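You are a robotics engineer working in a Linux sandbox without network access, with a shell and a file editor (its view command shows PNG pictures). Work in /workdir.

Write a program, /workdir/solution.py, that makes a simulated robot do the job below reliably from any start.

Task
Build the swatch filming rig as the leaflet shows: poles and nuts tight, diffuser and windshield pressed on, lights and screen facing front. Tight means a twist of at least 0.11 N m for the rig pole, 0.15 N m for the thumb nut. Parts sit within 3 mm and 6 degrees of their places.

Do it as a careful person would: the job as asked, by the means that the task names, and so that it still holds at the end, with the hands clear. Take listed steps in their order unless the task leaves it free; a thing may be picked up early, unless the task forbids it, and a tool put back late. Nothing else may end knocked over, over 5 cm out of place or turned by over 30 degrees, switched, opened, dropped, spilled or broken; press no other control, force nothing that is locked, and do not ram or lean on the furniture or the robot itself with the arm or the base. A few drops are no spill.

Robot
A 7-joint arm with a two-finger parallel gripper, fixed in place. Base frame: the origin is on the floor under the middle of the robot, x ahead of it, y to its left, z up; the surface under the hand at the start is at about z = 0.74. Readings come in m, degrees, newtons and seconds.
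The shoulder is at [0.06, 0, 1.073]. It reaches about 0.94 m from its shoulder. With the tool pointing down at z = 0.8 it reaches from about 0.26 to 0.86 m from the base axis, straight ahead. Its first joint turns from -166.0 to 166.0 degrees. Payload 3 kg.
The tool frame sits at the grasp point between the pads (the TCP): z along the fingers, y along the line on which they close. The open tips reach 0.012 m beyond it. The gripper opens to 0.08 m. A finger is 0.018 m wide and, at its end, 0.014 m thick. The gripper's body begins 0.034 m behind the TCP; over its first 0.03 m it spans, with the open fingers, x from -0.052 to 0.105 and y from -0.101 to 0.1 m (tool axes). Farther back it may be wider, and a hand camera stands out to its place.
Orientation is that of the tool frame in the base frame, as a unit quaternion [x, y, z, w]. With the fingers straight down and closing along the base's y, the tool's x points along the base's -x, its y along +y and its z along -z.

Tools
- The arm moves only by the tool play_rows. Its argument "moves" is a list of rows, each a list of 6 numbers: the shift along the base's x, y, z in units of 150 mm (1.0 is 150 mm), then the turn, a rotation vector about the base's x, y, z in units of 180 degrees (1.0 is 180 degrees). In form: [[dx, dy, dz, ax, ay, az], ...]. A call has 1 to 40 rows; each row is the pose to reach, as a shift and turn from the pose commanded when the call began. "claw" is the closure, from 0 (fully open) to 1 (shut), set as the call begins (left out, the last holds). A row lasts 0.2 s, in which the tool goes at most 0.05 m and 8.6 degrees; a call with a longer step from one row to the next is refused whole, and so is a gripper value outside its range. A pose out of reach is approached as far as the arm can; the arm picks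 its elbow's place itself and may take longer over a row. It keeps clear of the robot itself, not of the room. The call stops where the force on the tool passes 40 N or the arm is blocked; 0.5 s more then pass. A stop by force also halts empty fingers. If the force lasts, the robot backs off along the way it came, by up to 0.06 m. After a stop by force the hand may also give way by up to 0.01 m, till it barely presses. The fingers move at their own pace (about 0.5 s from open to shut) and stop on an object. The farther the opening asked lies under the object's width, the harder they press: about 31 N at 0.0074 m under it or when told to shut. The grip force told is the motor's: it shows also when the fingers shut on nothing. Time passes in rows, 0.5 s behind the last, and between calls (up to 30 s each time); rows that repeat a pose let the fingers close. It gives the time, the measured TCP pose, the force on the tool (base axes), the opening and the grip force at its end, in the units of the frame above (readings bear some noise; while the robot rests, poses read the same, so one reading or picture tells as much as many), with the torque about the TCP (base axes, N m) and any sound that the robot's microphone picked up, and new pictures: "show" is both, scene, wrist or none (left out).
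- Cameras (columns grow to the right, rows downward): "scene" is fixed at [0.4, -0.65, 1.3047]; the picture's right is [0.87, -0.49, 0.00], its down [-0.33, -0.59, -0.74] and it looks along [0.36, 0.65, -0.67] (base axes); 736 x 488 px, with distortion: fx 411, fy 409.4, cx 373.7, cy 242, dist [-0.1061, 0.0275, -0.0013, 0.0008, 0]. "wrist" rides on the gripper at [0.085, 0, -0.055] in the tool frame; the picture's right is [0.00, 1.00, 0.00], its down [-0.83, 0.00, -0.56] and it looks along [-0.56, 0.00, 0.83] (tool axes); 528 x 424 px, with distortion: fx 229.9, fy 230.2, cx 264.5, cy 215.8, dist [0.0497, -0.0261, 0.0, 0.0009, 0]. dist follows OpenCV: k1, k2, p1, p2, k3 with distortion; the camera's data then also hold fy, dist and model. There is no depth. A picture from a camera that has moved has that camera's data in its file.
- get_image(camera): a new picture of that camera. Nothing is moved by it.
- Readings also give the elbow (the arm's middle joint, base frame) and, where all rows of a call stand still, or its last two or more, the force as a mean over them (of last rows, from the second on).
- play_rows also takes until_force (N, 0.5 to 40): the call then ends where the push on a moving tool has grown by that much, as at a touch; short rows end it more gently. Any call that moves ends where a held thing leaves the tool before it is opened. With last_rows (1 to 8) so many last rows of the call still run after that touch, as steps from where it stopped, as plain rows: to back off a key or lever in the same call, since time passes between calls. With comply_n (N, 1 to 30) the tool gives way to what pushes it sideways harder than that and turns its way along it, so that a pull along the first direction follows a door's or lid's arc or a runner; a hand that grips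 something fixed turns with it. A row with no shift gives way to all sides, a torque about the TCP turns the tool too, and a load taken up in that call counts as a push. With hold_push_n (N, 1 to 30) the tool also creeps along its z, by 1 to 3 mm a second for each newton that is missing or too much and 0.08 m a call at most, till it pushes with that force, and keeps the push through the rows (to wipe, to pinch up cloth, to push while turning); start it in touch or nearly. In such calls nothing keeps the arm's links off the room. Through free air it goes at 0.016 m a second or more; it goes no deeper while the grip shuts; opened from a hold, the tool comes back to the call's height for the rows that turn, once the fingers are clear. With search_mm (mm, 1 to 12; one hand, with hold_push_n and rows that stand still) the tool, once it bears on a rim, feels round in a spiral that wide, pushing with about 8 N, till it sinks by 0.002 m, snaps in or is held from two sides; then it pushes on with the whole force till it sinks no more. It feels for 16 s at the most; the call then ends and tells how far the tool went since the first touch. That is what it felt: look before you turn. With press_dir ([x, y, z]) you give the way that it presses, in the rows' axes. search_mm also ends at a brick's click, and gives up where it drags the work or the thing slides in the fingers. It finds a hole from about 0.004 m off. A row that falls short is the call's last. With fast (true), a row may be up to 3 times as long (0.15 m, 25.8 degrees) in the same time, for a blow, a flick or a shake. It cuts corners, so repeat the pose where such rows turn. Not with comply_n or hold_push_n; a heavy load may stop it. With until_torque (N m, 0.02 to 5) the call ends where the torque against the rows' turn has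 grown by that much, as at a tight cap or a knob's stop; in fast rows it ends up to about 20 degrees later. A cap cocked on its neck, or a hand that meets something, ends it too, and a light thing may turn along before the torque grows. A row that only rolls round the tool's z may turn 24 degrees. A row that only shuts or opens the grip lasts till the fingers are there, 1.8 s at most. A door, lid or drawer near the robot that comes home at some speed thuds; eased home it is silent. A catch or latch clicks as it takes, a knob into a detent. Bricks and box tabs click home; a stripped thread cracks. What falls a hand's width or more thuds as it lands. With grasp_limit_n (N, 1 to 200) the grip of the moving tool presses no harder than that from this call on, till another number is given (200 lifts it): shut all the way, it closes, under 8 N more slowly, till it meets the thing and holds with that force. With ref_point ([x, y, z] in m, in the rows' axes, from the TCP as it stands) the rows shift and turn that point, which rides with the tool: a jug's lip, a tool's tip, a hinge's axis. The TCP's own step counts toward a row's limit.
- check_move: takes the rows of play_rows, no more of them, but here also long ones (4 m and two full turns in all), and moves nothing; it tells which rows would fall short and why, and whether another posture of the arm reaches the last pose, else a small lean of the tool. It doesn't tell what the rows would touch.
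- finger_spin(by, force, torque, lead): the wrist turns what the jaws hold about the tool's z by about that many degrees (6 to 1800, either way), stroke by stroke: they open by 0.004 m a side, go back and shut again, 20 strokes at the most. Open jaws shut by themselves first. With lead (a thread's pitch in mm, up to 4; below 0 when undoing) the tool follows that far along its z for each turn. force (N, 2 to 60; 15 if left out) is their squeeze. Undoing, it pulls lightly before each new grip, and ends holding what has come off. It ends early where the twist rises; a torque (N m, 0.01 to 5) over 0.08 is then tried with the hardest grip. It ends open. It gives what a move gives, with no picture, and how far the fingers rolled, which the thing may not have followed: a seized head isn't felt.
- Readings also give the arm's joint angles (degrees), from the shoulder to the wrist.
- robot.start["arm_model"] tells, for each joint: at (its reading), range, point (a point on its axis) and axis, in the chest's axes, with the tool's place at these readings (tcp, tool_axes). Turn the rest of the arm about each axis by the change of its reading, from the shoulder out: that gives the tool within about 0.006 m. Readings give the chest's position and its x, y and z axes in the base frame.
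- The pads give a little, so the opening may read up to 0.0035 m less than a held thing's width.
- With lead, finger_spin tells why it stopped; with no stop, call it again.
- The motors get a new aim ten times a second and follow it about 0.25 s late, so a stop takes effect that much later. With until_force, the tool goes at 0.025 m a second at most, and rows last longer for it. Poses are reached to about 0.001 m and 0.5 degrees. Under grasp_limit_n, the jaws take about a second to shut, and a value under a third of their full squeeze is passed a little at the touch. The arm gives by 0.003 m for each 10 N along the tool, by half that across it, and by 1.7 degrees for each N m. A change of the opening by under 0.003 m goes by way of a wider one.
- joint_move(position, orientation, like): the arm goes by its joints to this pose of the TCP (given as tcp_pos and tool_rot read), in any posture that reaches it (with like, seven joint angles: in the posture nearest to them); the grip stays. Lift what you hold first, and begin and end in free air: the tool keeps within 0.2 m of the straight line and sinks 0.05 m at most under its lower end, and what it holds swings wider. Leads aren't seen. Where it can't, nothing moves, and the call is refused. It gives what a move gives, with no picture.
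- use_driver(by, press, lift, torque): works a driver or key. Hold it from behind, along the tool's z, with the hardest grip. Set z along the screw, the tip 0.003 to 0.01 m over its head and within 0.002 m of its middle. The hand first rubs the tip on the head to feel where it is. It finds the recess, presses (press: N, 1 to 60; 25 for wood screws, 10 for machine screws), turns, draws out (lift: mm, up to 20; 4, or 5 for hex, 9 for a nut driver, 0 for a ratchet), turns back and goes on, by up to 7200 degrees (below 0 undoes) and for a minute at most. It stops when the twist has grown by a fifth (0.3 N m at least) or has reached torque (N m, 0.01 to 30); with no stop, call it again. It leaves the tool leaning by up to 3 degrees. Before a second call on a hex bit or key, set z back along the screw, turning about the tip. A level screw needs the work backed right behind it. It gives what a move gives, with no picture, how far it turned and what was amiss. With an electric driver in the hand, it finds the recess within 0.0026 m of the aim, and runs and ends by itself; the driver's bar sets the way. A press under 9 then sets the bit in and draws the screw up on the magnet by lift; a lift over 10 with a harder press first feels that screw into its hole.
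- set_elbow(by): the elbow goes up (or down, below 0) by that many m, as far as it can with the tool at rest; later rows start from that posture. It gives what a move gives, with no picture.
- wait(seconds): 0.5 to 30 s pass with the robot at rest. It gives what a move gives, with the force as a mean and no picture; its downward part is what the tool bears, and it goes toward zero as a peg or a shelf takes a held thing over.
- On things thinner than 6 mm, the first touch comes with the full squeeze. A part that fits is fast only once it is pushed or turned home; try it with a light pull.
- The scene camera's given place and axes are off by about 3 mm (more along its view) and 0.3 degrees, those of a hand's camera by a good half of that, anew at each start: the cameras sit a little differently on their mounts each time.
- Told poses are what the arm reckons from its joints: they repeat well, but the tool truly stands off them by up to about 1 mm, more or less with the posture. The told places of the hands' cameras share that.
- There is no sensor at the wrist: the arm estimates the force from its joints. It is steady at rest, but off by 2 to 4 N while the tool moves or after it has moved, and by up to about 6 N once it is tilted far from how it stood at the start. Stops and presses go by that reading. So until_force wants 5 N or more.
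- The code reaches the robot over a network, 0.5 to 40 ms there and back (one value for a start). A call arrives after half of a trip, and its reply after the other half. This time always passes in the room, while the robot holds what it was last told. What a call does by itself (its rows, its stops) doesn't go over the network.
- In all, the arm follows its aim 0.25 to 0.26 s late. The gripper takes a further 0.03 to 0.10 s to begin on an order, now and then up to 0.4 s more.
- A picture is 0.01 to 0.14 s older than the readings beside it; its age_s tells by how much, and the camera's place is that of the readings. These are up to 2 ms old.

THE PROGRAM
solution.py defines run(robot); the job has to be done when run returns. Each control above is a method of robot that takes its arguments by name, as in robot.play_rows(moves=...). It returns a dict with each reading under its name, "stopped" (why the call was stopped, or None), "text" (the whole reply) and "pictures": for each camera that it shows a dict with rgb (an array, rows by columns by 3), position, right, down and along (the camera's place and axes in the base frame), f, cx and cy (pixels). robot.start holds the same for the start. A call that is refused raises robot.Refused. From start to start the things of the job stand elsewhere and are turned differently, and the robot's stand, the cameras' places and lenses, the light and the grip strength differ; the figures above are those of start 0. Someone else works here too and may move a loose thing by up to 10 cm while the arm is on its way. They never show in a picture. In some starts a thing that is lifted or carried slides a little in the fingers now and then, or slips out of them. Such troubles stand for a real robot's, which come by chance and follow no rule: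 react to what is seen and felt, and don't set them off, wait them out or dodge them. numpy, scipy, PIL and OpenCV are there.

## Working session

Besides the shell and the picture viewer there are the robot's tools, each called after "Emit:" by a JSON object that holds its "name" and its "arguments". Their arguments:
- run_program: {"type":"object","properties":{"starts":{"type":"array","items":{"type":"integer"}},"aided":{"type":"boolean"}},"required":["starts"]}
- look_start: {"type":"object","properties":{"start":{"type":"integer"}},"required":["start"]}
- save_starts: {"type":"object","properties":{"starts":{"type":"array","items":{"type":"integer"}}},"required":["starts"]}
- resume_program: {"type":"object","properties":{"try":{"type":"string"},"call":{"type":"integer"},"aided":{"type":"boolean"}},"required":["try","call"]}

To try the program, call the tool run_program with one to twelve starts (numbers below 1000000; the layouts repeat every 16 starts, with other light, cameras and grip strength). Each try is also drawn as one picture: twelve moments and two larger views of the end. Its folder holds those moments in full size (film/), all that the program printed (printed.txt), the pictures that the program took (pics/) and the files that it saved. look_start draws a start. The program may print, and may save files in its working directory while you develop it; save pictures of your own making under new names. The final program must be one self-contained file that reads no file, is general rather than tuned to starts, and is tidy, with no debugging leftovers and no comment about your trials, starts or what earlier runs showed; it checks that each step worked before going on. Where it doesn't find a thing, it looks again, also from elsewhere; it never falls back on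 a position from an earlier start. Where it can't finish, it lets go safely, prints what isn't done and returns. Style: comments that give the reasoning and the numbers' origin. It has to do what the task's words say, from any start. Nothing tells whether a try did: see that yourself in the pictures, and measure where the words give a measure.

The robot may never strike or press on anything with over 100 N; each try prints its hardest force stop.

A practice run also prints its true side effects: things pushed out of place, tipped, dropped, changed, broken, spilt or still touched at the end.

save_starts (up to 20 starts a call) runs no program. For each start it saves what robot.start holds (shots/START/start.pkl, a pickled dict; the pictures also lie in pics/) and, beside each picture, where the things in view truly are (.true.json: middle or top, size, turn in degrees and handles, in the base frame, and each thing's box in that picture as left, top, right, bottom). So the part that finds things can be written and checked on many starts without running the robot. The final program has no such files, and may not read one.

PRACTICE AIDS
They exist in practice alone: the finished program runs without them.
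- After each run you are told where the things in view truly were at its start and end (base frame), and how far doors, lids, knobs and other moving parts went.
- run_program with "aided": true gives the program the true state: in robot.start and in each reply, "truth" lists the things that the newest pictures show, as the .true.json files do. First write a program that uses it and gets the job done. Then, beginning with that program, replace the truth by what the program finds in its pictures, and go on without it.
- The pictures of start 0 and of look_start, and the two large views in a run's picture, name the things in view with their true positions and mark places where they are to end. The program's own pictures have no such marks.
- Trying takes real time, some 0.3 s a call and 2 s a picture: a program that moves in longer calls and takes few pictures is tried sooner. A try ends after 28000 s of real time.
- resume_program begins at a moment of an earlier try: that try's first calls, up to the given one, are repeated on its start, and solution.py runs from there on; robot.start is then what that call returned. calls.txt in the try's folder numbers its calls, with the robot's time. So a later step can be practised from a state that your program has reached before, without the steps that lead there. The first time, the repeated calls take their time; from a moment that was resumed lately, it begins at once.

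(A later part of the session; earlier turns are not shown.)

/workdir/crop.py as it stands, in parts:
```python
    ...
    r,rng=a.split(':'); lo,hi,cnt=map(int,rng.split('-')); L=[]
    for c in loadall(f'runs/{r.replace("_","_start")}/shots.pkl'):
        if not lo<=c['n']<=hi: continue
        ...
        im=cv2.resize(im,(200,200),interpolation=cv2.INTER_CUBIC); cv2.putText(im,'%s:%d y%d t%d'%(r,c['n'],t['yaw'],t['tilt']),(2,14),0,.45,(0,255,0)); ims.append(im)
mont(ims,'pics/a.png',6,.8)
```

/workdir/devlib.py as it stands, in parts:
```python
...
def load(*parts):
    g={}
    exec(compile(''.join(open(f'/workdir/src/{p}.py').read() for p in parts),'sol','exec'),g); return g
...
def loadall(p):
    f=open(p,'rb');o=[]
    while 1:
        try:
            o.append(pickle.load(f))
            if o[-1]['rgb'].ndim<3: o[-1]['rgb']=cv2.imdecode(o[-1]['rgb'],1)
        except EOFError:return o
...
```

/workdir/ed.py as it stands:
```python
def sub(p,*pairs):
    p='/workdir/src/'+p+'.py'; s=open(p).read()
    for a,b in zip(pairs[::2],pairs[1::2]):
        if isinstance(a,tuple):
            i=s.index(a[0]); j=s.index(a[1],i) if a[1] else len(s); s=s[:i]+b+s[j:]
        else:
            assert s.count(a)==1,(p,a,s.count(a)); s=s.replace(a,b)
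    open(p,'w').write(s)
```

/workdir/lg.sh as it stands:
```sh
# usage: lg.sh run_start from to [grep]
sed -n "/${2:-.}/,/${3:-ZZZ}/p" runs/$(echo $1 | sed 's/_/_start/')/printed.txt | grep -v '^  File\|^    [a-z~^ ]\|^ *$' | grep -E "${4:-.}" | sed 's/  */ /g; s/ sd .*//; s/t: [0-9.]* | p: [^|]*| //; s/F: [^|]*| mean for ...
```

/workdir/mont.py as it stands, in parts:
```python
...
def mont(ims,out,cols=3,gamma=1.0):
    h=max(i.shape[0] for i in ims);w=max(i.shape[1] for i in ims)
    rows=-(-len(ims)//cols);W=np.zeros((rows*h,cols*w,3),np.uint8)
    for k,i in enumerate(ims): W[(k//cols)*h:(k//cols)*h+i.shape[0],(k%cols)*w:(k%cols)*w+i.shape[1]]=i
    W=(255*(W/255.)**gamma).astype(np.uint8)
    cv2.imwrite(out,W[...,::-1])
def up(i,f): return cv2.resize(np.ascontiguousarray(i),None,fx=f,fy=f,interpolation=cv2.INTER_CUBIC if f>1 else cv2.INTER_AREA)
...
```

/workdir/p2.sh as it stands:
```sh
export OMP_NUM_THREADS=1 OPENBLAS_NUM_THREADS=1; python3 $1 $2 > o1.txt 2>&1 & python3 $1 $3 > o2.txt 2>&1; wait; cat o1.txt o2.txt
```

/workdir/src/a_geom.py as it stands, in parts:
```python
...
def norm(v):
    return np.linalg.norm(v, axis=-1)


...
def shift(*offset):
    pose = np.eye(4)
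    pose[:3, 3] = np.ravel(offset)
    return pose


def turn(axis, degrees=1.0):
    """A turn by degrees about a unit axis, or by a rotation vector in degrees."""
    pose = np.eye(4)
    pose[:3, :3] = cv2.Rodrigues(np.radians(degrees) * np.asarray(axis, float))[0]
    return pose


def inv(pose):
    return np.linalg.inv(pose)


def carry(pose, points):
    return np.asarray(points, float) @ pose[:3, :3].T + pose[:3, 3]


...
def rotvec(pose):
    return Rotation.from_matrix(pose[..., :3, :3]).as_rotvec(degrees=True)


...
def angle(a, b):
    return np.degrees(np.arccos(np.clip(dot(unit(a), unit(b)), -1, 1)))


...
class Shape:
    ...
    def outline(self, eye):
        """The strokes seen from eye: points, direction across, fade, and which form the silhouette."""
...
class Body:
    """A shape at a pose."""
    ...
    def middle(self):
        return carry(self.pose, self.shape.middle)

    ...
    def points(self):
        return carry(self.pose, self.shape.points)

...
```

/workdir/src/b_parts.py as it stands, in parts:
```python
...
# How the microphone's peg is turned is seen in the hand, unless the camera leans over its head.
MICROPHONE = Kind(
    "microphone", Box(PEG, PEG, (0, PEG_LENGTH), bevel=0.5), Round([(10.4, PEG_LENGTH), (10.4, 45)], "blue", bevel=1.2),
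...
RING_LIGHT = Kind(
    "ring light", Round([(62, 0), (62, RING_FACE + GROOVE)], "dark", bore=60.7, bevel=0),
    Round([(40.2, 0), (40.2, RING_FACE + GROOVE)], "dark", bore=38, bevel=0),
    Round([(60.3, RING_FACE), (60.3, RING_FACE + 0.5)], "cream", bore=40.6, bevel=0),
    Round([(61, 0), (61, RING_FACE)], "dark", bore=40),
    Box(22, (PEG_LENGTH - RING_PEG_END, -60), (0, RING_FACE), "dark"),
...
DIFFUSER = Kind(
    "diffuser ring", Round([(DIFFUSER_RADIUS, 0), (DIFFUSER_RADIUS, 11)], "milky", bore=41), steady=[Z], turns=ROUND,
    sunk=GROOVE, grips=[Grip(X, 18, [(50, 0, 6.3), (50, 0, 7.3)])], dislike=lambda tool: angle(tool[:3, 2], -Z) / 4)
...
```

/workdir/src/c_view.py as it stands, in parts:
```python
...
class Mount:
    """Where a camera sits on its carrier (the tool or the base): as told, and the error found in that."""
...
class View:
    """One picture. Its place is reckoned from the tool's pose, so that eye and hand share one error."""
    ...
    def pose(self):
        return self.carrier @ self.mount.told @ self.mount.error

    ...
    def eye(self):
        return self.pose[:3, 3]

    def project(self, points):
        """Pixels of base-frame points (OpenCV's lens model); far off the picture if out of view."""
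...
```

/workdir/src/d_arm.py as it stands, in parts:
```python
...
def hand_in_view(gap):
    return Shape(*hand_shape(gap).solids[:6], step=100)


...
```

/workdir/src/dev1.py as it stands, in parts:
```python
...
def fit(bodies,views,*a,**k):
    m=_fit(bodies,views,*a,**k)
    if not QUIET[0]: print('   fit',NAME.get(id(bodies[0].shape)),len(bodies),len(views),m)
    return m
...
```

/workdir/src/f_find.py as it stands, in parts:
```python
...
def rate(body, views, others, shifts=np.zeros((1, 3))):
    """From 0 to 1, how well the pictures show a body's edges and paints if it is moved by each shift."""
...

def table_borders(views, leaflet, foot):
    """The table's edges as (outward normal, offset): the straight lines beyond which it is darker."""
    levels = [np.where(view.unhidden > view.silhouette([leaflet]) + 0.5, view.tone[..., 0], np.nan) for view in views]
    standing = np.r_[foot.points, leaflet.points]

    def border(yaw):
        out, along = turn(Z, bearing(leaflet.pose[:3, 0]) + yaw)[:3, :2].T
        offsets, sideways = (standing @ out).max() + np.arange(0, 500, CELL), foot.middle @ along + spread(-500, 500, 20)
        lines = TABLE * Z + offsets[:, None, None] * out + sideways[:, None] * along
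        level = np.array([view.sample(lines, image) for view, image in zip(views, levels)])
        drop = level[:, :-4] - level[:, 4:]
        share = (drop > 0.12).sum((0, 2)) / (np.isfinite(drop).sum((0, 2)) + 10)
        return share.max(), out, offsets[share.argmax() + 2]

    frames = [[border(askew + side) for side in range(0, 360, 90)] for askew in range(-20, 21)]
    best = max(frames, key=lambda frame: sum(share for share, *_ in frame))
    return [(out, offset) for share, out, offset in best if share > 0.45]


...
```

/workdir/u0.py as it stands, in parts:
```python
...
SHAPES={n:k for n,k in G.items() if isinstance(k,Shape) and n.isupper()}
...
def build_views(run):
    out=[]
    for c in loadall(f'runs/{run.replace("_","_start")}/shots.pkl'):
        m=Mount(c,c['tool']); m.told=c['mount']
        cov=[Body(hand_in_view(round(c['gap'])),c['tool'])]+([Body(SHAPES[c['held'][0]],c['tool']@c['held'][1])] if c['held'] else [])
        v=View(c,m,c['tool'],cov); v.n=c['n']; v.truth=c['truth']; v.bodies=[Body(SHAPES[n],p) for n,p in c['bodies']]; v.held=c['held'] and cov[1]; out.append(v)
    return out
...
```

Emit:
{"name": "run_program", "arguments": {"starts": [48,50,51,59], "aided": true}}

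```text
start 48: the program ran to its end; ended at 1355 s after 571 calls; force stops 0; side effects: none; picture: runs/027_start48/film.png
truly, at the start (base frame, m): rig foot middle [0.484, 0.002, 0.756], turned 160.0 degrees; cross bar middle [0.73, -0.024, 0.748], turned -115.0 degrees; ring light middle [0.629, 0.201, 0.749], turned -91.0 degrees; microphone middle [0.482, -0.273, 0.774], turned 20.0 degrees; fill light middle [0.616, -0.209, 0.781], turned -90.0 degrees; colour filter middle [0.686, -0.213, 0.769], turned -71.0 degrees; shutter remote middle [0.736, -0.471, 0.765], turned 7.0 degrees; battery pack middle [0.434, -0.335, 0.757], turned 45.0 degrees; phone middle [0.804, -0.288, 0.819], turned -84.0 degrees; rig pole middle [0.493, 0.243, 0.789], turned -57.0 degrees; rig pole middle [0.618, 0.302, 0.789], turned -93.0 degrees; thumb nut middle [0.489, -0.171, 0.747], turned -83.0 degrees; thumb nut middle [0.437, -0.156, 0.747], turned -66.0 degrees; diffuser ring middle [0.801, 0.383, 0.745], turned -57.0 degrees; foam windshield middle [0.638, -0.315, 0.757], turned -106.0 degrees
truly, at the end (base frame, m): rig foot middle [0.483, 0.002, 0.756], turned 160.0 degrees; cross bar middle [0.472, -0.027, 0.847], turned -21.0 degrees; ring light middle [0.472, -0.025, 0.948], turned 159.0 degrees; microphone middle [0.529, -0.047, 0.877], turned 67.0 degrees; fill light middle [0.417, -0.005, 0.878], turned 160.0 degrees; colour filter middle [0.421, 0.004, 0.901], turned -20.0 degrees; shutter remote middle [0.418, 0.058, 0.773], turned -22.0 degrees; battery pack middle [0.475, -0.017, 0.769], turned 160.0 degrees; phone middle [0.497, 0.04, 0.819], turned 159.0 degrees; rig pole middle [0.383, 0.007, 0.814], turned 38.0 degrees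; rig pole middle [0.561, -0.059, 0.814], turned -69.0 degrees; thumb nut middle [0.383, 0.007, 0.863], turned 81.0 degrees; thumb nut middle [0.561, -0.059, 0.863], turned -86.0 degrees; diffuser ring middle [0.477, -0.014, 0.99], turned 159.0 degrees; foam windshield middle [0.529, -0.047, 0.905], turned -171.0 degrees; parts block middle [0.617, -0.181, 0.749], turned -90.0 degrees

start 50: the program ran to its end; ended at 1701 s after 850 calls; force stops 0; side effects: none; picture: runs/027_start50/film.png
truly, at the start (base frame, m): rig foot middle [0.503, 0.347, 0.756], turned 49.0 degrees; cross bar middle [0.65, 0.531, 0.748], turned 113.0 degrees; ring light middle [0.456, 0.649, 0.749], turned -48.0 degrees; microphone middle [0.367, 0.424, 0.774], turned 117.0 degrees; fill light middle [0.695, 0.301, 0.781], turned -46.0 degrees; colour filter middle [0.8, 0.399, 0.769], turned -16.0 degrees; shutter remote middle [0.672, 0.09, 0.765], turned -7.0 degrees; battery pack middle [0.816, 0.096, 0.757], turned -94.0 degrees; phone middle [0.898, 0.339, 0.819], turned -77.0 degrees; rig pole middle [0.332, 0.473, 0.789], turned -6.0 degrees; rig pole middle [0.242, 0.617, 0.789], turned -24.0 degrees; thumb nut middle [0.577, 0.25, 0.747], turned -70.0 degrees; thumb nut middle [0.524, 0.215, 0.747], turned -33.0 degrees; diffuser ring middle [0.381, 0.805, 0.745], turned -110.0 degrees; foam windshield middle [0.643, 0.211, 0.757], turned -18.0 degrees
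truly, at the end (base frame, m): rig foot middle [0.502, 0.347, 0.756], turned 49.0 degrees; cross bar middle [0.479, 0.366, 0.847], turned -131.0 degrees; ring light middle [0.238, 0.825, 0.786], turned 95.0 degrees; microphone middle [0.44, 0.321, 0.877], turned -137.0 degrees; fill light middle [0.519, 0.411, 0.878], turned 49.0 degrees; colour filter middle [0.527, 0.405, 0.901], turned -131.0 degrees; shutter remote middle [0.672, 0.09, 0.765], turned -7.0 degrees; battery pack middle [0.487, 0.36, 0.769], turned -131.0 degrees; phone middle [0.898, 0.339, 0.819], turned -77.0 degrees; rig pole middle [0.542, 0.438, 0.814], turned 75.0 degrees; rig pole middle [0.417, 0.295, 0.814], turned -79.0 degrees; thumb nut middle [0.542, 0.438, 0.863], turned 57.0 degrees; thumb nut middle [0.417, 0.295, 0.863], turned 45.0 degrees; diffuser ring middle [0.381, 0.805, 0.745], turned -110.0 degrees; foam windshield middle [0.44, 0.321, 0.905], turned -104.0 degrees; parts block middle [0.677, 0.322, 0.749], turned -46.0 degrees

start 51: the program ran to its end; ended at 1351 s after 519 calls; force stops 0; side effects: none; picture: runs/027_start51/film.png
truly, at the start (base frame, m): rig foot middle [0.427, -0.122, 0.756], turned 9.0 degrees; cross bar middle [0.705, -0.122, 0.748], turned -97.0 degrees; ring light middle [0.662, 0.095, 0.749], turned -92.0 degrees; microphone middle [0.806, -0.313, 0.774], turned -13.0 degrees; fill light middle [0.611, -0.273, 0.781], turned -106.0 degrees; colour filter middle [0.728, -0.296, 0.769], turned -75.0 degrees; shutter remote middle [0.68, -0.552, 0.765], turned -6.0 degrees; battery pack middle [0.546, -0.552, 0.757], turned -92.0 degrees; phone middle [0.753, -0.406, 0.819], turned -92.0 degrees; rig pole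 middle [0.512, 0.228, 0.789], turned -59.0 degrees; rig pole middle [0.493, 0.175, 0.789], turned -129.0 degrees; thumb nut middle [0.54, -0.29, 0.747], turned -106.0 degrees; thumb nut middle [0.452, -0.317, 0.747], turned -90.0 degrees; diffuser ring middle [0.695, 0.269, 0.745], turned 17.0 degrees; foam windshield middle [0.595, -0.407, 0.757], turned -80.0 degrees; parts block middle [0.62, -0.247, 0.749], turned -106.0 degrees
truly, at the end (base frame, m): rig foot middle [0.431, -0.154, 0.756], turned 11.0 degrees; cross bar middle [0.424, -0.125, 0.847], turned 11.0 degrees; ring light middle [0.662, 0.095, 0.749], turned -92.0 degrees; microphone middle [0.806, -0.313, 0.774], turned -13.0 degrees; fill light middle [0.611, -0.273, 0.781], turned -106.0 degrees; colour filter middle [0.728, -0.296, 0.769], turned -75.0 degrees; shutter remote middle [0.68, -0.552, 0.765], turned -6.0 degrees; battery pack middle [0.427, -0.135, 0.769], turned 11.0 degrees; phone middle [0.753, -0.406, 0.819], turned -92.0 degrees; rig pole middle [0.518, -0.107, 0.814], turned 177.0 degrees; rig pole middle [0.332, -0.143, 0.814], turned 108.0 degrees; thumb nut middle [0.518, -0.107, 0.863], turned 23.0 degrees; thumb nut middle [0.332, -0.143, 0.863], turned 51.0 degrees; diffuser ring middle [0.695, 0.269, 0.745], turned 17.0 degrees; foam windshield middle [0.595, -0.407, 0.757], turned -80.0 degrees; phone rest middle [0.753, -0.406, 0.753], turned -92.0 degrees

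start 59: the program ran to its end; ended at 1477 s after 647 calls; force stops 0; side effects: none; picture: runs/027_start59/film.png
truly, at the start (base frame, m): rig foot middle [0.595, 0.003, 0.756], turned -77.0 degrees; cross bar middle [0.74, 0.017, 0.748], turned -98.0 degrees; ring light middle [0.665, 0.215, 0.749], turned -90.0 degrees; microphone middle [0.436, 0.046, 0.774], turned 121.0 degrees; fill light middle [0.612, -0.246, 0.781], turned -100.0 degrees; colour filter middle [0.685, -0.202, 0.769], turned -92.0 degrees; shutter remote middle [0.661, -0.312, 0.765], turned 84.0 degrees; battery pack middle [0.836, -0.311, 0.757], turned 100.0 degrees; phone middle [0.728, -0.31, 0.819], turned -90.0 degrees; rig pole middle [0.425, 0.277, 0.789], turned -103.0 degrees; rig pole middle [0.493, 0.211, 0.789], turned -104.0 degrees; thumb nut middle [0.457, -0.121, 0.747], turned 105.0 degrees; thumb nut middle [0.502, -0.219, 0.747], turned -92.0 degrees; diffuser ring middle [0.607, 0.395, 0.745], turned 64.0 degrees; foam windshield middle [0.551, -0.315, 0.757], turned -139.0 degrees
truly, at the end (base frame, m): rig foot middle [0.593, 0.004, 0.756], turned -76.0 degrees; cross bar middle [0.621, 0.012, 0.847], turned -77.0 degrees; ring light middle [0.62, 0.011, 0.948], turned -77.0 degrees; microphone middle [0.607, 0.07, 0.877], turned 100.0 degrees; fill light middle [0.635, -0.047, 0.878], turned -77.0 degrees; colour filter middle [0.626, -0.05, 0.901], turned 103.0 degrees; shutter remote middle [0.583, -0.081, 0.773], turned 104.0 degrees; battery pack middle [0.612, 0.009, 0.769], turned 104.0 degrees; phone middle [0.554, -0.006, 0.819], turned -77.0 degrees; rig pole middle [0.6, 0.103, 0.814], turned 5.0 degrees; rig pole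 middle [0.644, -0.082, 0.814], turned 92.0 degrees; thumb nut middle [0.6, 0.103, 0.863], turned 72.0 degrees; thumb nut middle [0.644, -0.082, 0.863], turned -142.0 degrees; diffuser ring middle [0.608, 0.008, 0.99], turned 103.0 degrees; foam windshield middle [0.607, 0.07, 0.905], turned -21.0 degrees; leaflet middle [0.897, 0.023, 0.873], turned -86.0 degrees
```

View /workdir/runs/027_start48/film.png

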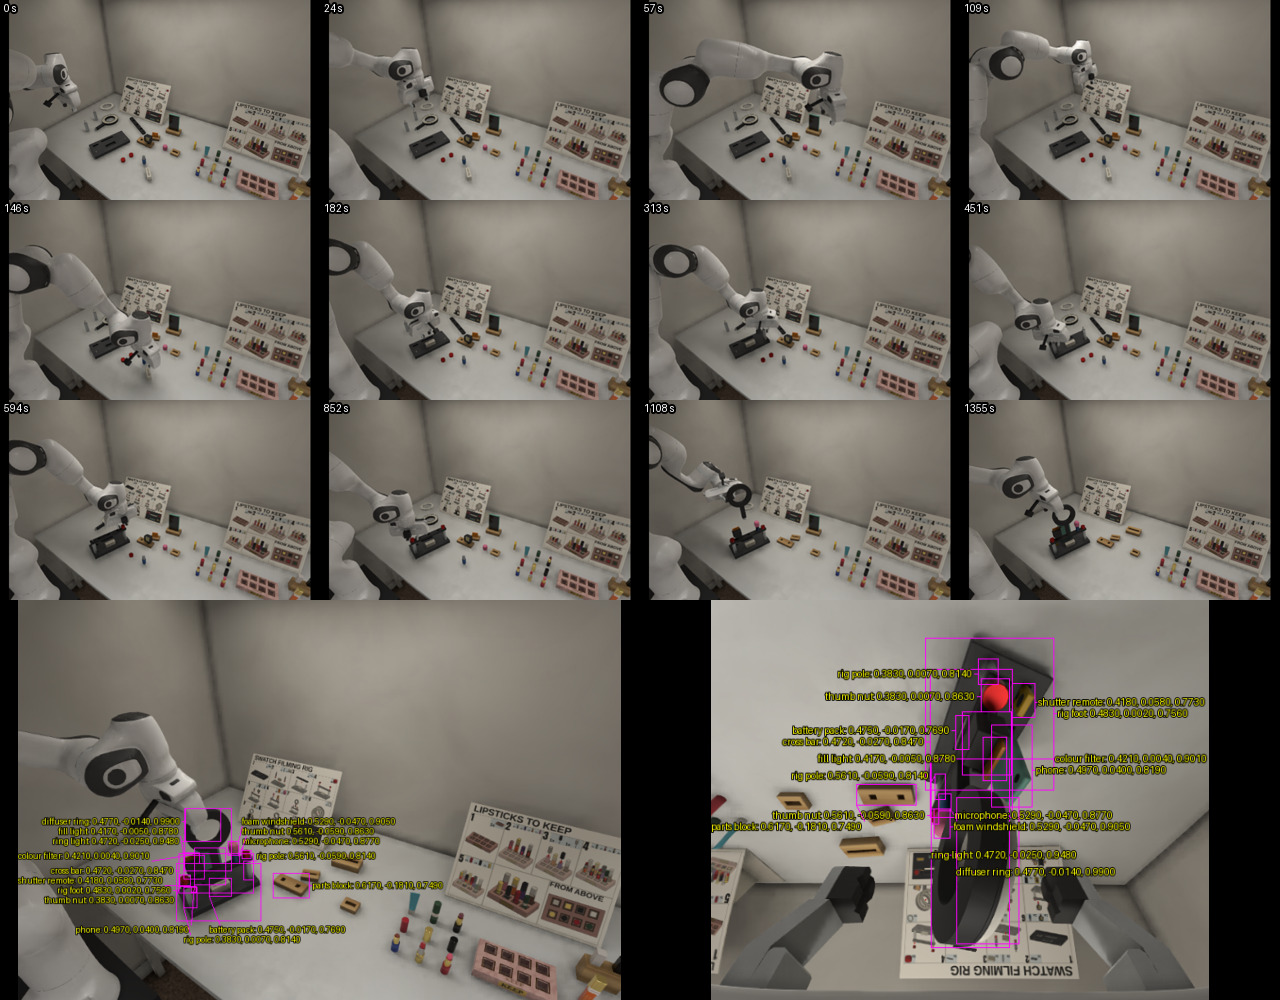

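```bash
cd /workdir; for s in 48 50 51 59; do echo == $s; sh lg.sh 027_$s "" "" "Trying|RECOVER|!|Error|DONE|peg|label" 150; done; sh lg.sh 027_48 "STEP diffuser" "" "STEP|pick|down|left|on rig" 150 | tail -42
```

```text
== 48
 ! 166 joint_move REFUSED it found no way there; nothing moved
 peg 319 true 20.0 est 23
 peg 324 true 67.0 est 70
 ! 393 play_rows F: [-1.0, -0.2, 1.1] | gap: 0.0269 | heard: snap | row 25: FORCE r
 ! 475 play_rows mF: [-1.16, -1.04, 0.44] | gap: 0.0266 | heard: snap
DONE 571 22:35:05
== 50
 peg 302 true 27.0 est 25
 peg 307 true 51.0 est 57
 ! 378 play_rows F: [-0.3, 1.3, 2.6] | gap: 0.027 | heard: snap | row 27: FORCE r
Trying again: the ring light didn't go in.
RECOVER 487
Trying again: the ring light didn't go in.
RECOVER 611
Trying again: the ring light didn't go in.
RECOVER 735
Trying again: the ring light slipped out of the grip.
RECOVER 777
Trying again: the ring light is nowhere to be seen.
RECOVER 850
== 51
Trying again: the rig pole doesn't show as it was thought to stand.
RECOVER 144
 ! 254 joint_move F: [1.5, -2.4, 2.9] | gap: 0.0 | heard: thud | stopped: the held thing left the tool; the commanded pose is now the measured one
Trying again: the thumb nut slipped out of the grip.
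RECOVER 254
Trying again: the right nut isn't in its place.
RECOVER 373
Trying again: the thumb nut is nowhere to be seen.
RECOVER 446
Trying again: the thumb nut is nowhere to be seen.
RECOVER 519
== 59
 peg 394 true 31.0 est 27
 peg 399 true 18.0 est 22
 ! 469 play_rows F: [-0.6, 0.5, 2.8] | gap: 0.0269 | heard: snap | row 26: FORCE r
 ! 558 play_rows mF: [-1.31, -0.44, 0.33] | gap: 0.0267 | heard: snap
DONE 647 22:38:03
STEP diffuser 442 1130.0 22:31:43
 pick diffuser ring 442 cost 2.4 tilt 0 gap 30 [-43. -25. 15.] [27. 73. 0. 48. 0. 59. 87.] None False
 down 465 [ -8.18 -21.83 0.89] [ 1.97 -0.55 -0.14] F: [-1.7, 5.6, -1.3] | gap: 0.018 | row 10: FORCE r
 down true-goal [-1.01 24.04 0.87] 154.0 88 ('foot', ([-0.42, 0.46, -0.56]), 160.0, 0)
STEP shutter remote 482 1200.8 22:32:47
 pick shutter remote 482 cost 3.8 tilt 38 gap 42 [ 0. 2. 44.] [-30. 66. -3. 63. -48. 36. 88.] None False
 down 507 [-0.3 -0.28 0.31] [ 0.08 0.28 -0.13] F: [-1.6, 2.9, -0.4] | gap: 0.0296 | row 19: FORCE r
 down true-goal [ 0.42 -0.13 -0.27] -22.0 0 ('foot', ([ 0.01, -0.22, -0.77]), 160.0, 0)
 down 509 [-0.3 -0.08 0.31] [ 0.08 0.28 -0.13] F: [-1.9, 2.6, -0.4] | gap: 0.0296 | row 4: FORCE
 down true-goal [ 0.42 -0.13 -0.27] -22.0 0 ('foot', ([ 0.01, -0.22, -0.77]), 160.0, 0)
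 left true-goal [ 0.42 -0.13 -0.27] -22.0 0 ('foot', ([ 0.13, 0.12, -0.73]), 160.0, 0)
 on rig 519 shutter remote [0.59] 3
STEP phone 519 1259.0 22:33:35
 pick phone 519 cost 1.5 tilt 53 gap 80 [ 0. -2. 130.] [-26. 48. 7. 84. 90. 18. 69.] None False
 down 544 [-0.12 -0.13 -0.15] [-0.06 -0.01 0.05] F: [-0.9, 3.2, 0.7] | gap: 0.0739 | row 21: FORCE r
 down true-goal [ 0.03 0.66 -0.21] 159.0 0 ('foot', ([ 0.14, 0.22, -0.71]), 160.0, 0)
 down 546 [ 0.23 0.77 -0.16] [ 0.11 -0.07 -0.02] F: [-1.0, 2.0, -1.0] | gap: 0.0739 | row 5: FORCE
 down true-goal [ 0.38 -0.28 -0.21] 159.0 0 ('foot', ([ 0.14, 0.22, -0.71]), 160.0, 0)
 left true-goal [ 0.38 -0.28 -0.21] 159.0 0 ('foot', ([-0.21, 0.1 , -0.79]), 160.0, 0)
 on rig 557 phone [0.52] 3
 on rig 571 battery pack [0.52] 3
 on rig 571 left pole [0.48] 3
 on rig 571 right pole [0.31] 3
 on rig 571 cross bar [0.61] 3
 on rig 571 left nut [0.68] 3
 on rig 571 right nut [0.68] 3
 on rig 571 fill light [0.43] 3
 on rig 571 microphone [0.45] 3
 on rig 571 colour filter [0.62] 3
 on rig 571 windshield [0.69] 3
 on rig 571 ring light [0.7 0.15 0.18 0.15 0.14] 3
 on rig 571 shutter remote [0.68] 3
 on rig 571 phone [0.47] 3
```

```bash
cd /workdir && sh lg.sh 027_50 "STEP ring" "" "" 170 | head -36; sh lg.sh 027_50 "RECOVER 487" "" "pick|set |STEP" 170; echo; sh lg.sh 027_51 "STEP battery pack 14" "RECOVER" "" 170; sh lg.sh 027_51 "STEP left nut" "RECOVER 373" "STEP|pick|!|FIND|on rig|down|spin|left|MOVE|held" 170
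```

```text
STEP ring light 388 1023.6 22:30:55
 pick ring light 388 cost 5.1 tilt 7 gap 34 [ -0. -78. 21.] [ 59. 61. 0. 68. 2. 58. -165.] None False
 confirm 392 *ring_=71
 fit RING_LIGHT 1 1 [ 0. -0.14 -0.05 -0. 0. -0.19]
 confirm 395 *ring_=73
 fit RING_LIGHT 1 2 [-0.02 -0.02 0.1 -0. 0. 0.02]
 confirm 397 *ring_=77
 fit RING_LIGHT 1 3 [-0.05 -0.06 0.1 -0. 0. 0.01]
 confirm 399 *ring_=76
 fit RING_LIGHT 1 4 [-0.1 -0.09 0.04 0. -0. 0.01]
 look 402 held true-est [ 0.16 0.24 -0.23] tilt 0 est 0 gap 21.5
 look 408 held true-est [-4.39 0.41 6.09] tilt 82 est 90 gap 21.5
 look 410 held true-est [-4.1 0.16 5.99] tilt 82 est 90 gap 21.5
 confirm 410
 fit FOOT 11 5 [ 0.13 -0.22 0.24 0. -0. -0.09]
 fit BAR 1 5 [-0.06 0.09 -0.01 0. 0. -0.01]
 down 413 [ 0.35 0.12 16.12] [0.32 0.08 0.18] F: [0.4, -2.4, 5.9] | gap: 0.0215 | row 4: FORCE
 look 414 held true-est [-4.19 -0.75 5.7 ] tilt 82 est 90 gap 21.5
 down true-goal [-0.28 5.15 11.22] 49.0 82 ('foot', ([-0.81, 0.17, -0.74]), 49.0, 0)
 down 417 [-1.74 1.08 16.05] [-0.34 0.05 -0.4 ] F: [1.5, -0.9, 6.2] | gap: 0.0215 | row 4: FORCE
 look 418 held true-est [-4.12 -0.21 6.02] tilt 82 est 90 gap 21.5
 down true-goal [-0.83 7.31 11.22] 49.0 82 ('foot', ([-0.81, 0.17, -0.74]), 49.0, 0)
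 down 421 [ 1.54 -1.26 16.44] [ 0.24 -0.15 0.15] F: [0.2, -0.1, 6.0] | gap: 0.0215 | row 4: FORCE
 look 422 held true-est [-4.54 -0.01 5.57] tilt 82 est 90 gap 21.5
 down true-goal [ 0.27 2.98 11.22] 49.0 82 ('foot', ([-0.81, 0.17, -0.74]), 49.0, 0)
 down 425 [-1.02 -0.21 15.93] [-0.16 0.17 0.12] F: [0.9, -2.5, 6.4] | gap: 0.0215 | row 5: FORCE
 look 426 held true-est [-4. 0.1 5.82] tilt 82 est 90 gap 21.5
 down true-goal [-0.94 5.9 11.22] 49.0 82 ('foot', ([-0.81, 0.17, -0.74]), 49.0, 0)
 down 429 [ 1.1 0.26 16.43] [ 0.17 -0.13 0.07] F: [-0.2, -2.8, 5.2] | gap: 0.0215 | row 5: FORCE
 look 430 held true-est [-4.52 -0.69 5.67] tilt 82 est 90 gap 21.5
 down true-goal [ 0.37 4.39 11.22] 49.0 82 ('foot', ([-0.81, 0.17, -0.74]), 49.0, 0)
 down 433 [-0.26 -0.69 16.32] [-0.23 0.19 0.04] F: [-0.2, -1.6, 4.7] | gap: 0.0215 | row 5: FORCE
 look 434 held true-est [-4.46 -0.07 5.37] tilt 82 est 90 gap 21.5
 down true-goal [-1.04 4.49 11.22] 49.0 82 ('foot', ([-0.81, 0.17, -0.74]), 49.0, 0)
 down 437 [-0.09 0.84 15.96] [ 0.06 -0.27 -0.36] F: [1.6, -1.8, 5.9] | gap: 0.0215 | row 4: FORCE
 look 438 held true-est [-4.04 -0.22 5.89] tilt 82 est 90 gap 21.5
 set 494 [-0.95 0.51 2.3 ] [-0.12 0.37 0.11] F: [1.7, 0.0, 3.5] | gap: 0.0213 | row 9: FORCE
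 set true-goal [ 2.62 -3.02 5.5 ] 90.0 3 ('foot', ([-0.81, 0.17, -0.74]), 49.0, 0)
STEP ring light 513 1159.5 22:33:08
 pick ring light 513 cost 3.8 tilt 15 gap 36 [50. 1. 18.] [ 71. 37. -2. 117. -34. 23. 100.] None False
 set 618 [-0.54 0.63 3.25] [-0.24 0. 0.08] F: [-0.5, -0.2, 3.3] | gap: 0.0239 | row 9: FORCE
 set true-goal [3.77 3.28 5.5 ] 96.0 0 ('foot', ([-1.13, 0.72, -0.22]), 49.0, 0)
STEP ring light 637 1297.1 22:35:19
 pick ring light 637 cost 3.8 tilt 15 gap 36 [50. 1. 18.] [ 71. 37. -2. 118. -35. 21. 96.] None False
 set 742 [-0.3 0.03 1.23] [-0.21 0.25 -0.14] F: [1.6, 0.6, 4.6] | gap: 0.0245
 set true-goal [2.92 1.21 7.5 ] 93.0 1 ('foot', ([-0.99, 0.81, -0.32]), 49.0, 0)
STEP ring light 761 1437.6 22:37:36
 pick ring light 761 cost 3.8 tilt 15 gap 36 [50. 1. 18.] [ 71. 37. -2. 118. -35. 22. 98.] None False

STEP left nut 236 571.4 22:24:59
 pick thumb nut 236 cost 1.6 tilt 0 gap 38 [ 0. 0. 16.] [ -39. 29. -0. 134. -0. 17. -174.] None False
 look 251 held true-est [0.8 1.47 1.19] tilt 0 est 0 gap 25.1
 ! 254 joint_move F: [1.5, -2.4, 2.9] | gap: 0.0 | heard: thud | stopped: the held thing left the tool; the commanded pose is now the measured one
 TRUE MOVE 257 thumb nut [ 452. -317. 747.] [ 464. -421. 747.] 0 tcp [ 351. -207. 1060.]
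 FIND thumb nut 4 0.80 (([ 464., -422., 748.]), 0, array([ 0., -0., 1.]), 1)
 FIND thumb nut 6 0.67 (([ 465., -421., 748.]), 0, array([0., 0., 1.]), 1)
 on rig 269 battery pack [0.61] 3
 on rig 269 left pole [0.27] 3
 on rig 269 right pole [0.29] 3
 on rig 269 cross bar [0.73] 3
STEP left nut 269 623.5 22:25:36
 pick thumb nut 269 cost 1.6 tilt 0 gap 38 [ 0. 0. 16.] [ -46. 37. 0. 117. -0. 25. -166.] None False
 look 284 held true-est [0.9 1.29 0.22] tilt 0 est 0 gap 24.8
 look 288 held true-est [-0.2 -0.34 0.11] tilt 0 est 0 gap 24.8
 look 290 held true-est [-0.25 -1.05 0.51] tilt 1 est 0 gap 24.8
 down 293 [-0.62 0.02 5.66] [ 0.1 0.19 -0.13] F: [0.6, -1.5, 1.7] | gap: 0.0248 | row 6: FORCE
 look 294 held true-est [ 0.06 -1.15 -0.08] tilt 0 est 0 gap 24.8
 down true-goal [-1.44 -0.67 5.75] 63.0 0 ('foot', ([-0.99, -1.43, -0.83]), 9.0, 0)
 spin 295 [ 0.14 0.16 -2. ] [ -0.18 -0.06 -130.56] mF: [-1.09, -1.62, 1.23] | gap: 0.0386 | fingers rolled: 790.0 | strokes: 9
 spin 296 [-0.18 0.14 -4.9 ] [ -0.86 -0.29 -130.9 ] mF: [0.93, -1.74, 1.81] | gap: 0.0389 | fingers rolled: 900.0 | strokes: 6
 spin 297 [-1.45 -0.36 -6.1 ] [ -0.8 -0.67 -24.11] mF: [0.21, -2.3, 2.32] | gap: 0.0386 | fingers rolled: 467.0 | strokes: 5 | stopped: the twist at the wrist rose to the
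 TRUE MOVE 300 thumb nut [ 464. -421. 747.] [ 333. -144. 863.] 0 tcp [ 333. -144. 896.]
 left true-goal [-2.42 -0.5 -0.25] 49.0 0 ('foot', ([ 0.21, -0.3 , -0.57]), 9.0, 0)
 on rig 305 left nut [0.72] 3
STEP right nut 305 846.3 22:28:27
 pick thumb nut 305 cost 4.8 tilt 22 gap 38 [-1. -1. 19.] [-36. 36. 2. 118. 40. 35. 50.] None [580. 200. 740.]
 look 319 held true-est [-1.38 0.99 0.03] tilt 0 est 0 gap 24.8
 look 324 held true-est [-1.61 1.2 0.59] tilt 0 est 0 gap 24.8
 look 326 held true-est [-1.08 0.3 0.59] tilt 0 est 0 gap 24.8
 TRUE MOVE 330 thumb nut [ 333. -144. 863.] [581. 199. 747.] 0 tcp [579. 190. 782.]
STEP right nut 332 879.5 22:28:55
 pick thumb nut 332 cost 0.4 tilt 0 gap 38 [ 0. 0. 16.] [ 21. 34. -0. 123. -0. 22. -189.] None False
 look 346 held true-est [0.61 1.58 0.45] tilt 0 est 0 gap 24.6
 look 350 held true-est [-0.39 -1.57 0.74] tilt 1 est 0 gap 24.6
 look 352 held true-est [-0.68 -0.85 0.14] tilt 0 est 0 gap 24.6
 down 355 [ 0.59 -0.2 5.87] [ 0.06 -0.1 -0.13] F: [-1.0, -0.6, 1.4] | gap: 0.0246 | row 5: FORCE
 look 356 held true-est [-0.48 -1.25 -0.36] tilt 0 est 0 gap 24.6
 down true-goal [-0.02 -1.52 6.22] 39.0 0 ('foot', ([ 0.27, -0.2 , -0.38]), 9.0, 0)
 spin 357 [-0.59 5.08 -1.7 ] [ -0.57 -0.25 -79.84] mF: [0.4, -3.87, 1.91] | gap: 0.0389 | fingers rolled: 980.0 | strokes: 6
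 spin 358 [-3.45 6.62 -5.9 ] [ -1.13 0.05 -79.94] mF: [0.77, -1.32, 0.52] | gap: 0.0389 | fingers rolled: 1080.0 | strokes: 7
 spin 359 [-2.93 7.37 -6.2 ] [-0.09 0.48 38.96] mF: [1.22, -0.59, 1.61] | gap: 0.0397 | fingers rolled: 111.0 | strokes: 3 | stopped: the twist at the wrist rose to the t
 TRUE MOVE 362 thumb nut [581. 199. 747.] [ 518. -107. 863.] 0 tcp [ 518. -106. 897.]
 left true-goal [-1.78 5.89 0.22] 23.0 0 ('foot', ([-0.29, 4.16, -0.61]), 11.0, 0)
 on rig 366 right nut [0.1] 3
 on rig 368 right nut [0.16] 1
 on rig 371 right nut [0.14] 2
```

```bash
cd /workdir && sh lg.sh 027_50 "STEP ring light 513" "" "held|STEP|!" 170 | grep -A3 STEP; grep -h "grip_force\|about .* N at" runs/027_start50/*.txt | head -3; cat > w6.py <<'E'
from u0 import *
ims=[]
for a in sys.argv[1:]:
    r,ns=a.split(':'); V={v.n:v for v in build_views(r)}
    for n in ns.split(','):
        v=V[int(n)]; im=(np.clip(v.rgb*.8,0,1)**.7*255).astype(np.uint8).copy(); b=v.held
        p=carry(b.pose,b.shape.outline(carry(inv(b.pose),v.eye))[0]).reshape(-1,3)
        for x,y in v.project(p): cv2.circle(im,(int(x),int(y)),1,(0,255,0),-1)
        cv2.putText(im,f'{r}:{n}',(4,16),0,.5,(255,255,0)); ims.append(up(im,.8))
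mont(ims,'pics/a.png',3)
E
python3 w6.py 027_50:402,408,410 027_50:527,533,535 2>&1 | tail -1
```

```text
STEP ring light 513 1159.5 22:33:08
 look 527 held true-est [ 0.43 0.52 -0.27] tilt 0 est 0 gap 24.9
 look 532 held true-est [0.63 2.14 3.13] tilt 91 est 90 gap 24.5
 look 534 held true-est [0.35 2.33 3.3 ] tilt 91 est 90 gap 24.5
--
STEP ring light 637 1297.1 22:35:19
 look 651 held true-est [0.11 0.75 0.87] tilt 0 est 0 gap 24.7
 look 656 held true-est [-1.39 2.72 1.17] tilt 89 est 90 gap 24.5
 look 658 held true-est [-0.74 3.08 0.09] tilt 89 est 90 gap 24.5
--
STEP ring light 761 1437.6 22:37:36
 look 775 held true-est [-0.06 0.75 0.06] tilt 0 est 0 gap 24.9
KeyError: 533
```

```bash
cd /workdir && python3 w6.py 027_50:402,408,410 027_50:527,532,656 2>&1 | tail -1; python3 - <<'E'
import pickle,glob
d=pickle.load(open('/workdir/shots/0/start.pkl','rb')); print([k for k in d]); 
E
sed -n 1,12p src/a_geom.py >/dev/null; sed -n 248,279p src/a_geom.py
```

```text
['stopped', 'text', 't', 'tcp_pos', 'tool_rot', 'wrist_force', 'moment', 'finger_gap', 'grip_force', 'joint angles', 'elbow', 'chest position', 'chest axes', 'pictures', 'arm_model']

class Shape:
    """A rigid thing made of solids. Marks are further edges and decals further paint, without bulk.

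    creases: whether the edges between two faces in view show. sought: the paints it is found by.
    """

    def __init__(self, *solids, marks=(), decals=(), creases=True, sought=(), step=4.0):
        self.solids, self.creases = solids, creases
        self.sought = sought or tuple(solid.paint for solid in solids if solid.paint)[:1]
        edges, skin = [], []
        for index, solid in enumerate(solids):
            def exposed(points):
                gaps = [other.distance(points) for other in solids if other is not solid]
                return np.min(gaps + [np.ones(points.shape[:-1])], 0) > 0.3

            for points, a, b in solid.edges():
                edge = np.stack(np.broadcast_arrays(points, a, b, solid.bevel, FADES.get(solid.paint, 0)), 1)
                edges.append(edge[exposed(points).all(1)])
            for points, normals in solid.skin(step):
                skin.append(np.stack(np.broadcast_arrays(points, normals, index), 1)[exposed(points)])
        edges += [np.stack(np.broadcast_arrays(*edge, 0, 0), 1) for mark in marks for edge in mark]
        self.edges = np.concatenate(edges).transpose(1, 0, 2, 3)
        # The points are shuffled, so that the first few are a fair sample of the surface.
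        self.points, self.normals, owner = np.random.default_rng(0).permutation(np.concatenate(skin)).transpose(1, 0, 2)
        self.paints = np.array([solid.paint for solid in solids], object)[owner[:, 0].astype(int)]
        for decal in decals:
            self.paints[decal.distance(self.points) < 0] = decal.paint
        self.middle = (self.points.min(0) + self.points.max(0)) / 2
        self.radius = norm(self.points - self.middle).max()
        self.bounds = np.array([(solid.low, solid.high) for solid in solids])
        self.corners = np.array([c for box in self.bounds for c in itertools.product(*box.T)])
```

View /workdir/pics/a.png

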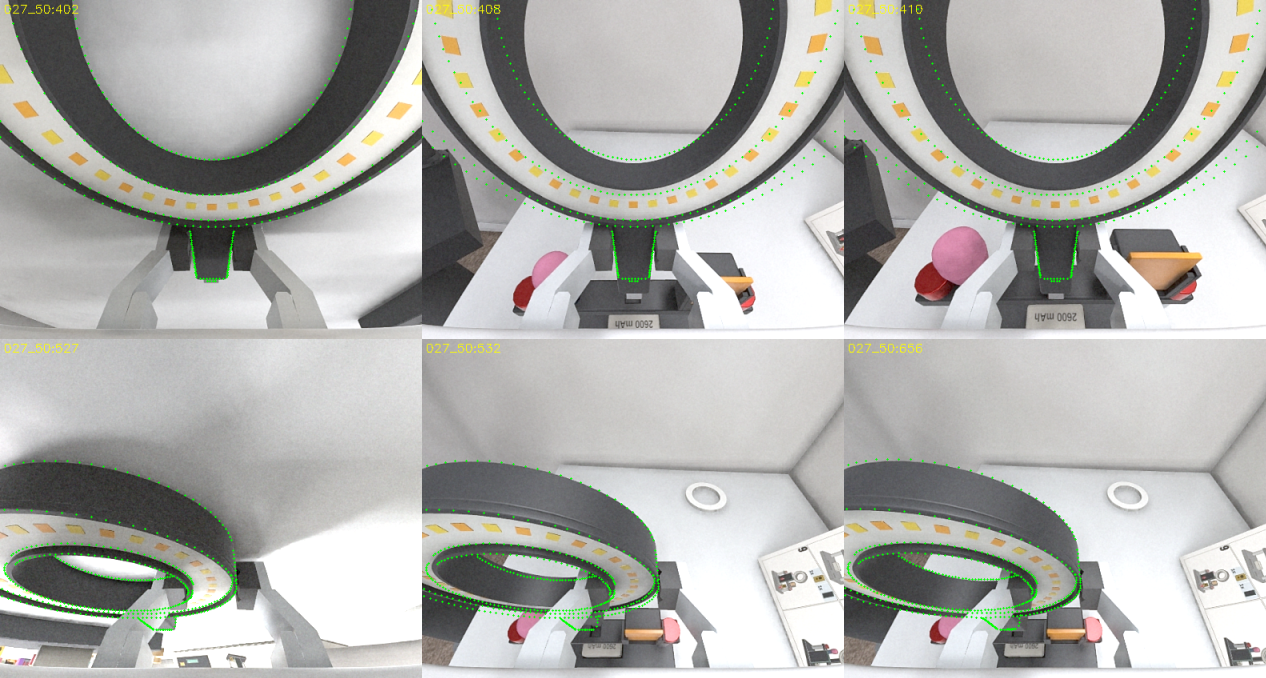

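```bash
cd /workdir && cat > /tmp/e3.py <<'E'
from ed import sub
sub('f_find','''def table_borders(''','''def slide_in_hand(held, first, views, downs):
    """How a held part has moved since the first picture, or None. All is in the tool's frame.

    It may have slid in one of the given directions and swivelled between the pads; a ring that is
    held by its wall can also droop.
    """
    kind = held.shape
    by_wall = kind in (RING_LIGHT, DIFFUSER) and abs(held.middle[1]) > 20
    slack = (2, 1, 2, 3, 3, 3) if by_wall else (2, 0.1, 2, 0.1, 3, 0.1)

    def fitted(pose, these, *widths):
        body = Body(kind, pose)
        fit([body], these, slack, about=0 * Z, widths=widths)
        return body.pose

    def way(pose):
        return norm(carry(pose, kind.points[:60]) - carry(before, kind.points[:60])).max()

    def worth(pose):
        return rate(Body(kind, pose), views, [])[0] / (1 + way(pose) / 150)

    # Comparing fit with fit cancels the errors of the model and the camera.
    before = fitted(held.pose, [first], 2, 1.5)
    starts = [shift(by * down) @ turn(Y, swivel) @ before for swivel in range(-20, 21, 5)
              for by, down in [(0, Z), *itertools.product((3, 6, 9, 12), downs)]]
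    starts += [turn(axis, by) @ before for axis in (X, Z) for by in (-8, -4, 4, 8) if by_wall]
    likely = sorted((fitted(start, views[:1], 8, 4) for start in starts), key=worth)[-3:]
    now = max((fitted(pose, views, 2.5, 2, 1.5) for pose in [before, *likely]), key=worth)
    print("   slide", kind.name, "%.2f %.2f %.2f way %.1f" % (rate(Body(kind, before), [first], [])[0], worth(before), worth(now), way(now)), (now @ inv(before))[:3, 3].round(1), rotvec(now @ inv(before)).round(1))
    return now @ inv(before) if way(now) > 0.7 and worth(now) > 1.15 * worth(before) + 0.03 else None


def table_borders(''')
E
PYTHONPATH=. python3 /tmp/e3.py; cat > w7.py <<'E'
from u0 import *
import itertools
for r in sys.argv[1:]:
    S=loadall(f'runs/{r.replace("_","_start")}/shots.pkl')
    for k,grp in itertools.groupby(S,lambda c:c['held'] and c['held'][0]):
        grp=list(grp)
        if not k: continue
        def mk(c):
            m=Mount(c,c['tool']); m.told=c['mount']; return View(c,m,np.eye(4),[Body(hand_in_view(round(c['gap'])),np.eye(4))])
        L=[c for c in grp if c.get('by')=='bring'][:2]
        if len(L)<2: continue
        H=Body(SHAPES[k],grp[0]['held'][1] if k!='MICROPHONE' else L[1]['held'][1]); downs=[-grp[0]['tool'][2,:3],-L[0]['tool'][2,:3]]; downs=downs[:1+(angle(*downs)>20)]
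        def tr(c):
            b=Body(H.shape,c['tool']@H.pose); T=[t for t in c['truth'] if t['name']==H.shape.name]
            if not T: return np.full(4,np.nan)
            t=min(T,key=lambda t:norm(1000*np.array(t['centre'])-b.middle)); return np.r_[(1000*np.array(t['centre'])-b.middle)@c['tool'][:3,:3],t['tilt']-angle(b.pose[:3,2],Z)]
        t=time.time(); print(r,L[0]['n'],'true',(tr(L[1])-tr(grp[0])).round(),end='')
        ch=slide_in_hand(H,mk(grp[0]),list(map(mk,L)),downs)
        if ch is not None: print('      ==> MOVED',(carry(ch,H.middle)-H.middle).round(1),'%.0fs'%(time.time()-t))
E
sh p2.sh w7.py "027_50 021_41" "027_48 027_51" | sed 's/  */ /g; s/\. / /g'
```

```text
027_50 70 true [-0 1 0 0.] slide battery pack 0.56 0.57 0.59 way 0.9 [-0.6 -0 0.2] [ 0 0.6 -0.1]
027_50 103 true [-0 -0 0 -0.] slide rig pole 0.62 0.73 0.74 way 0.3 [-0.2 -0.1 0 ] [-0 0.1 0 ]
027_50 139 true [1 1 0 1.] slide rig pole 0.62 0.73 0.74 way 1.3 [-1 -0 0.4] [ 0 0.6 -0 ]
027_50 172 true [ 1 -0 0 0.] slide cross bar 0.60 0.71 0.72 way 1.1 [ 0.2 -0 -0.2] [ 0 -0.4 -0 ]
027_50 204 true [ 1 0 -0 -0.] slide thumb nut 0.47 0.63 0.63 way 1.0 [ 0.7 -0 -0.6] [ 0 -0.2 0 ]
027_50 238 true [-0 -0 0 0.] slide thumb nut 0.72 0.74 0.74 way 0.2 [ 0.1 -0.1 -0.1] [0 0.2 0 ]
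027_50 269 true [ 0 0 -0 -0.] slide fill light 0.55 0.70 0.71 way 0.2 [ 0 -0.1 -0.1] [-0 0.1 -0 ]
027_50 305 true [0 1 0 0.] slide microphone 0.63 0.64 0.66 way 0.8 [ 0.3 -0.1 -0.4] [ 0 0.6 -0 ]
027_50 339 true [ 0 -1 -0 -1.] slide colour filter 0.24 0.37 0.38 way 10.1 [ 5.7 -0 2.6] [ 0 -11.9 -0 ]
027_50 373 true [ 1 -0 -0 0.] slide foam windshield 0.67 0.77 0.78 way 4.9 [-2.7 -0.1 0.7] [ 0 10.1 0 ]
027_50 408 true [-4 -0 6 -8.] slide ring light 0.78 0.21 0.66 way 19.5 [-2.8 -0.1 0.9] [-0.1 -7.9 -0.1]
 ==> MOVED [-4.1 -0.1 5.8] 3s
027_50 532 true [-0 2 4 1.] slide ring light 0.70 0.35 0.71 way 6.8 [-1.5 0 2.1] [0.2 1.5 1.8]
 ==> MOVED [ 0.6 -1.2 2.9] 3s
027_50 656 true [-1 2 -1 -1.] slide ring light 0.68 0.68 0.75 way 2.4 [-1.2 0.4 0.9] [ 0.4 -0.2 1 ]
021_41 75 true [0 1 6 3.] slide diffuser ring 0.54 0.15 0.47 way 7.5 [ 0.5 -0 2.8] [-2.5 0.1 0.7]
 ==> MOVED [1.1 0.4 5 ] 1s
027_48 83 true [ 0 -0 -0 -0.] slide battery pack 0.59 0.60 0.64 way 2.8 [1.6 0 0.6] [-0.1 -3.4 0 ]
027_48 118 true [0 1 0 0.] slide rig pole 0.76 0.77 0.77 way 0.3 [-0.2 -0 0 ] [-0 0.2 0 ]
027_48 152 true [ 0 0 -0 -0.] slide rig pole 0.65 0.60 0.60 way 0.5 [-0.4 -0 0.1] [-0 0.3 0 ]
027_48 189 true [ 0 -1 0 -0.] slide cross bar 0.68 0.76 0.76 way 0.8 [-0.3 -0 0.3] [-0 0.2 0 ]
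027_48 221 true [ 0 -0 1 0.] slide thumb nut 0.56 0.70 0.70 way 0.5 [ 0.3 -0 -0.3] [0 0.1 0 ]
027_48 255 true [1 0 0 0.] slide thumb nut 0.64 0.58 0.59 way 0.6 [-0.3 -0 0.3] [ 0 -0.7 -0 ]
027_48 288 true [-0 -0 -0 -0.] slide fill light 0.55 0.67 0.68 way 0.2 [ 0.1 -0 -0.1] [-0.1 0.1 -0 ]
027_48 322 true [-0 -1 0 -0.] slide microphone 0.65 0.66 0.68 way 2.5 [ 1.7 -0 -1.3] [ 0 -0.9 0 ]
027_48 353 true [-0 -0 0 -1.] slide colour filter 0.37 0.21 0.23 way 13.4 [ 5.7 -0 7.4] [ -0.1 -14.6 -0.1]
027_48 388 true [ 0 -0 1 -0.] slide foam windshield 0.62 0.72 0.78 way 4.2 [-2.7 -0 1 ] [-0 6.4 -0 ]
027_48 421 true [-1 1 1 0.] slide ring light 0.70 0.77 0.78 way 0.4 [-0.1 -0 0.1] [-0 -0 -0.1]
027_48 460 true [ 0 -0 0 -0.] slide diffuser ring 0.66 0.72 0.73 way 1.3 [ 0.2 -0.5 -1 ] [ 0.4 0.2 -0.1]
027_48 502 true [-0 0 -1 -0.] slide shutter remote 0.53 0.66 0.68 way 0.7 [ 0.6 -0 -0.3] [-0 -0.3 0 ]
027_48 539 true [-0 0 0 -0.] slide phone 0.50 0.54 0.55 way 0.6 [-0.2 -0 0.1] [-0.1 -0.2 0.1]
027_51 93 true [ 2 0 -0 -0.] slide battery pack 0.52 0.57 0.59 way 0.9 [ 0.2 -0 0.5] [-0 -0.8 0 ]
027_51 124 true [-0 0 0 1.] slide rig pole 0.74 0.62 0.72 way 1.1 [ 0.8 -0 -0.6] [ 0.4 -0.2 -0 ]
027_51 189 true [ 2 1 0 -0.] slide rig pole 0.72 0.73 0.75 way 0.7 [-0.4 -0 0.1] [ 0.2 0.7 -0 ]
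027_51 221 true [ 2 -1 -0 -0.] slide cross bar 0.66 0.73 0.73 way 0.2 [-0.2 -0 0 ] [ 0 -0 -0.]
027_51 288 true [-1 -2 0 1.] slide thumb nut 0.50 0.71 0.71 way 0.2 [-0 -0 -0.1] [0 0.3 0 ]
027_51 324 true [ 0 -1 1 -0.] slide thumb nut 0.53 0.56 0.56 way 0.6 [ 0.2 -0 -0.3] [0 0.7 0 ]
027_51 350 true [-1 -2 -0 0.] slide thumb nut 0.56 0.73 0.74 way 0.2 [-0.2 0 -0 ] [0 0.5 0 ]
```

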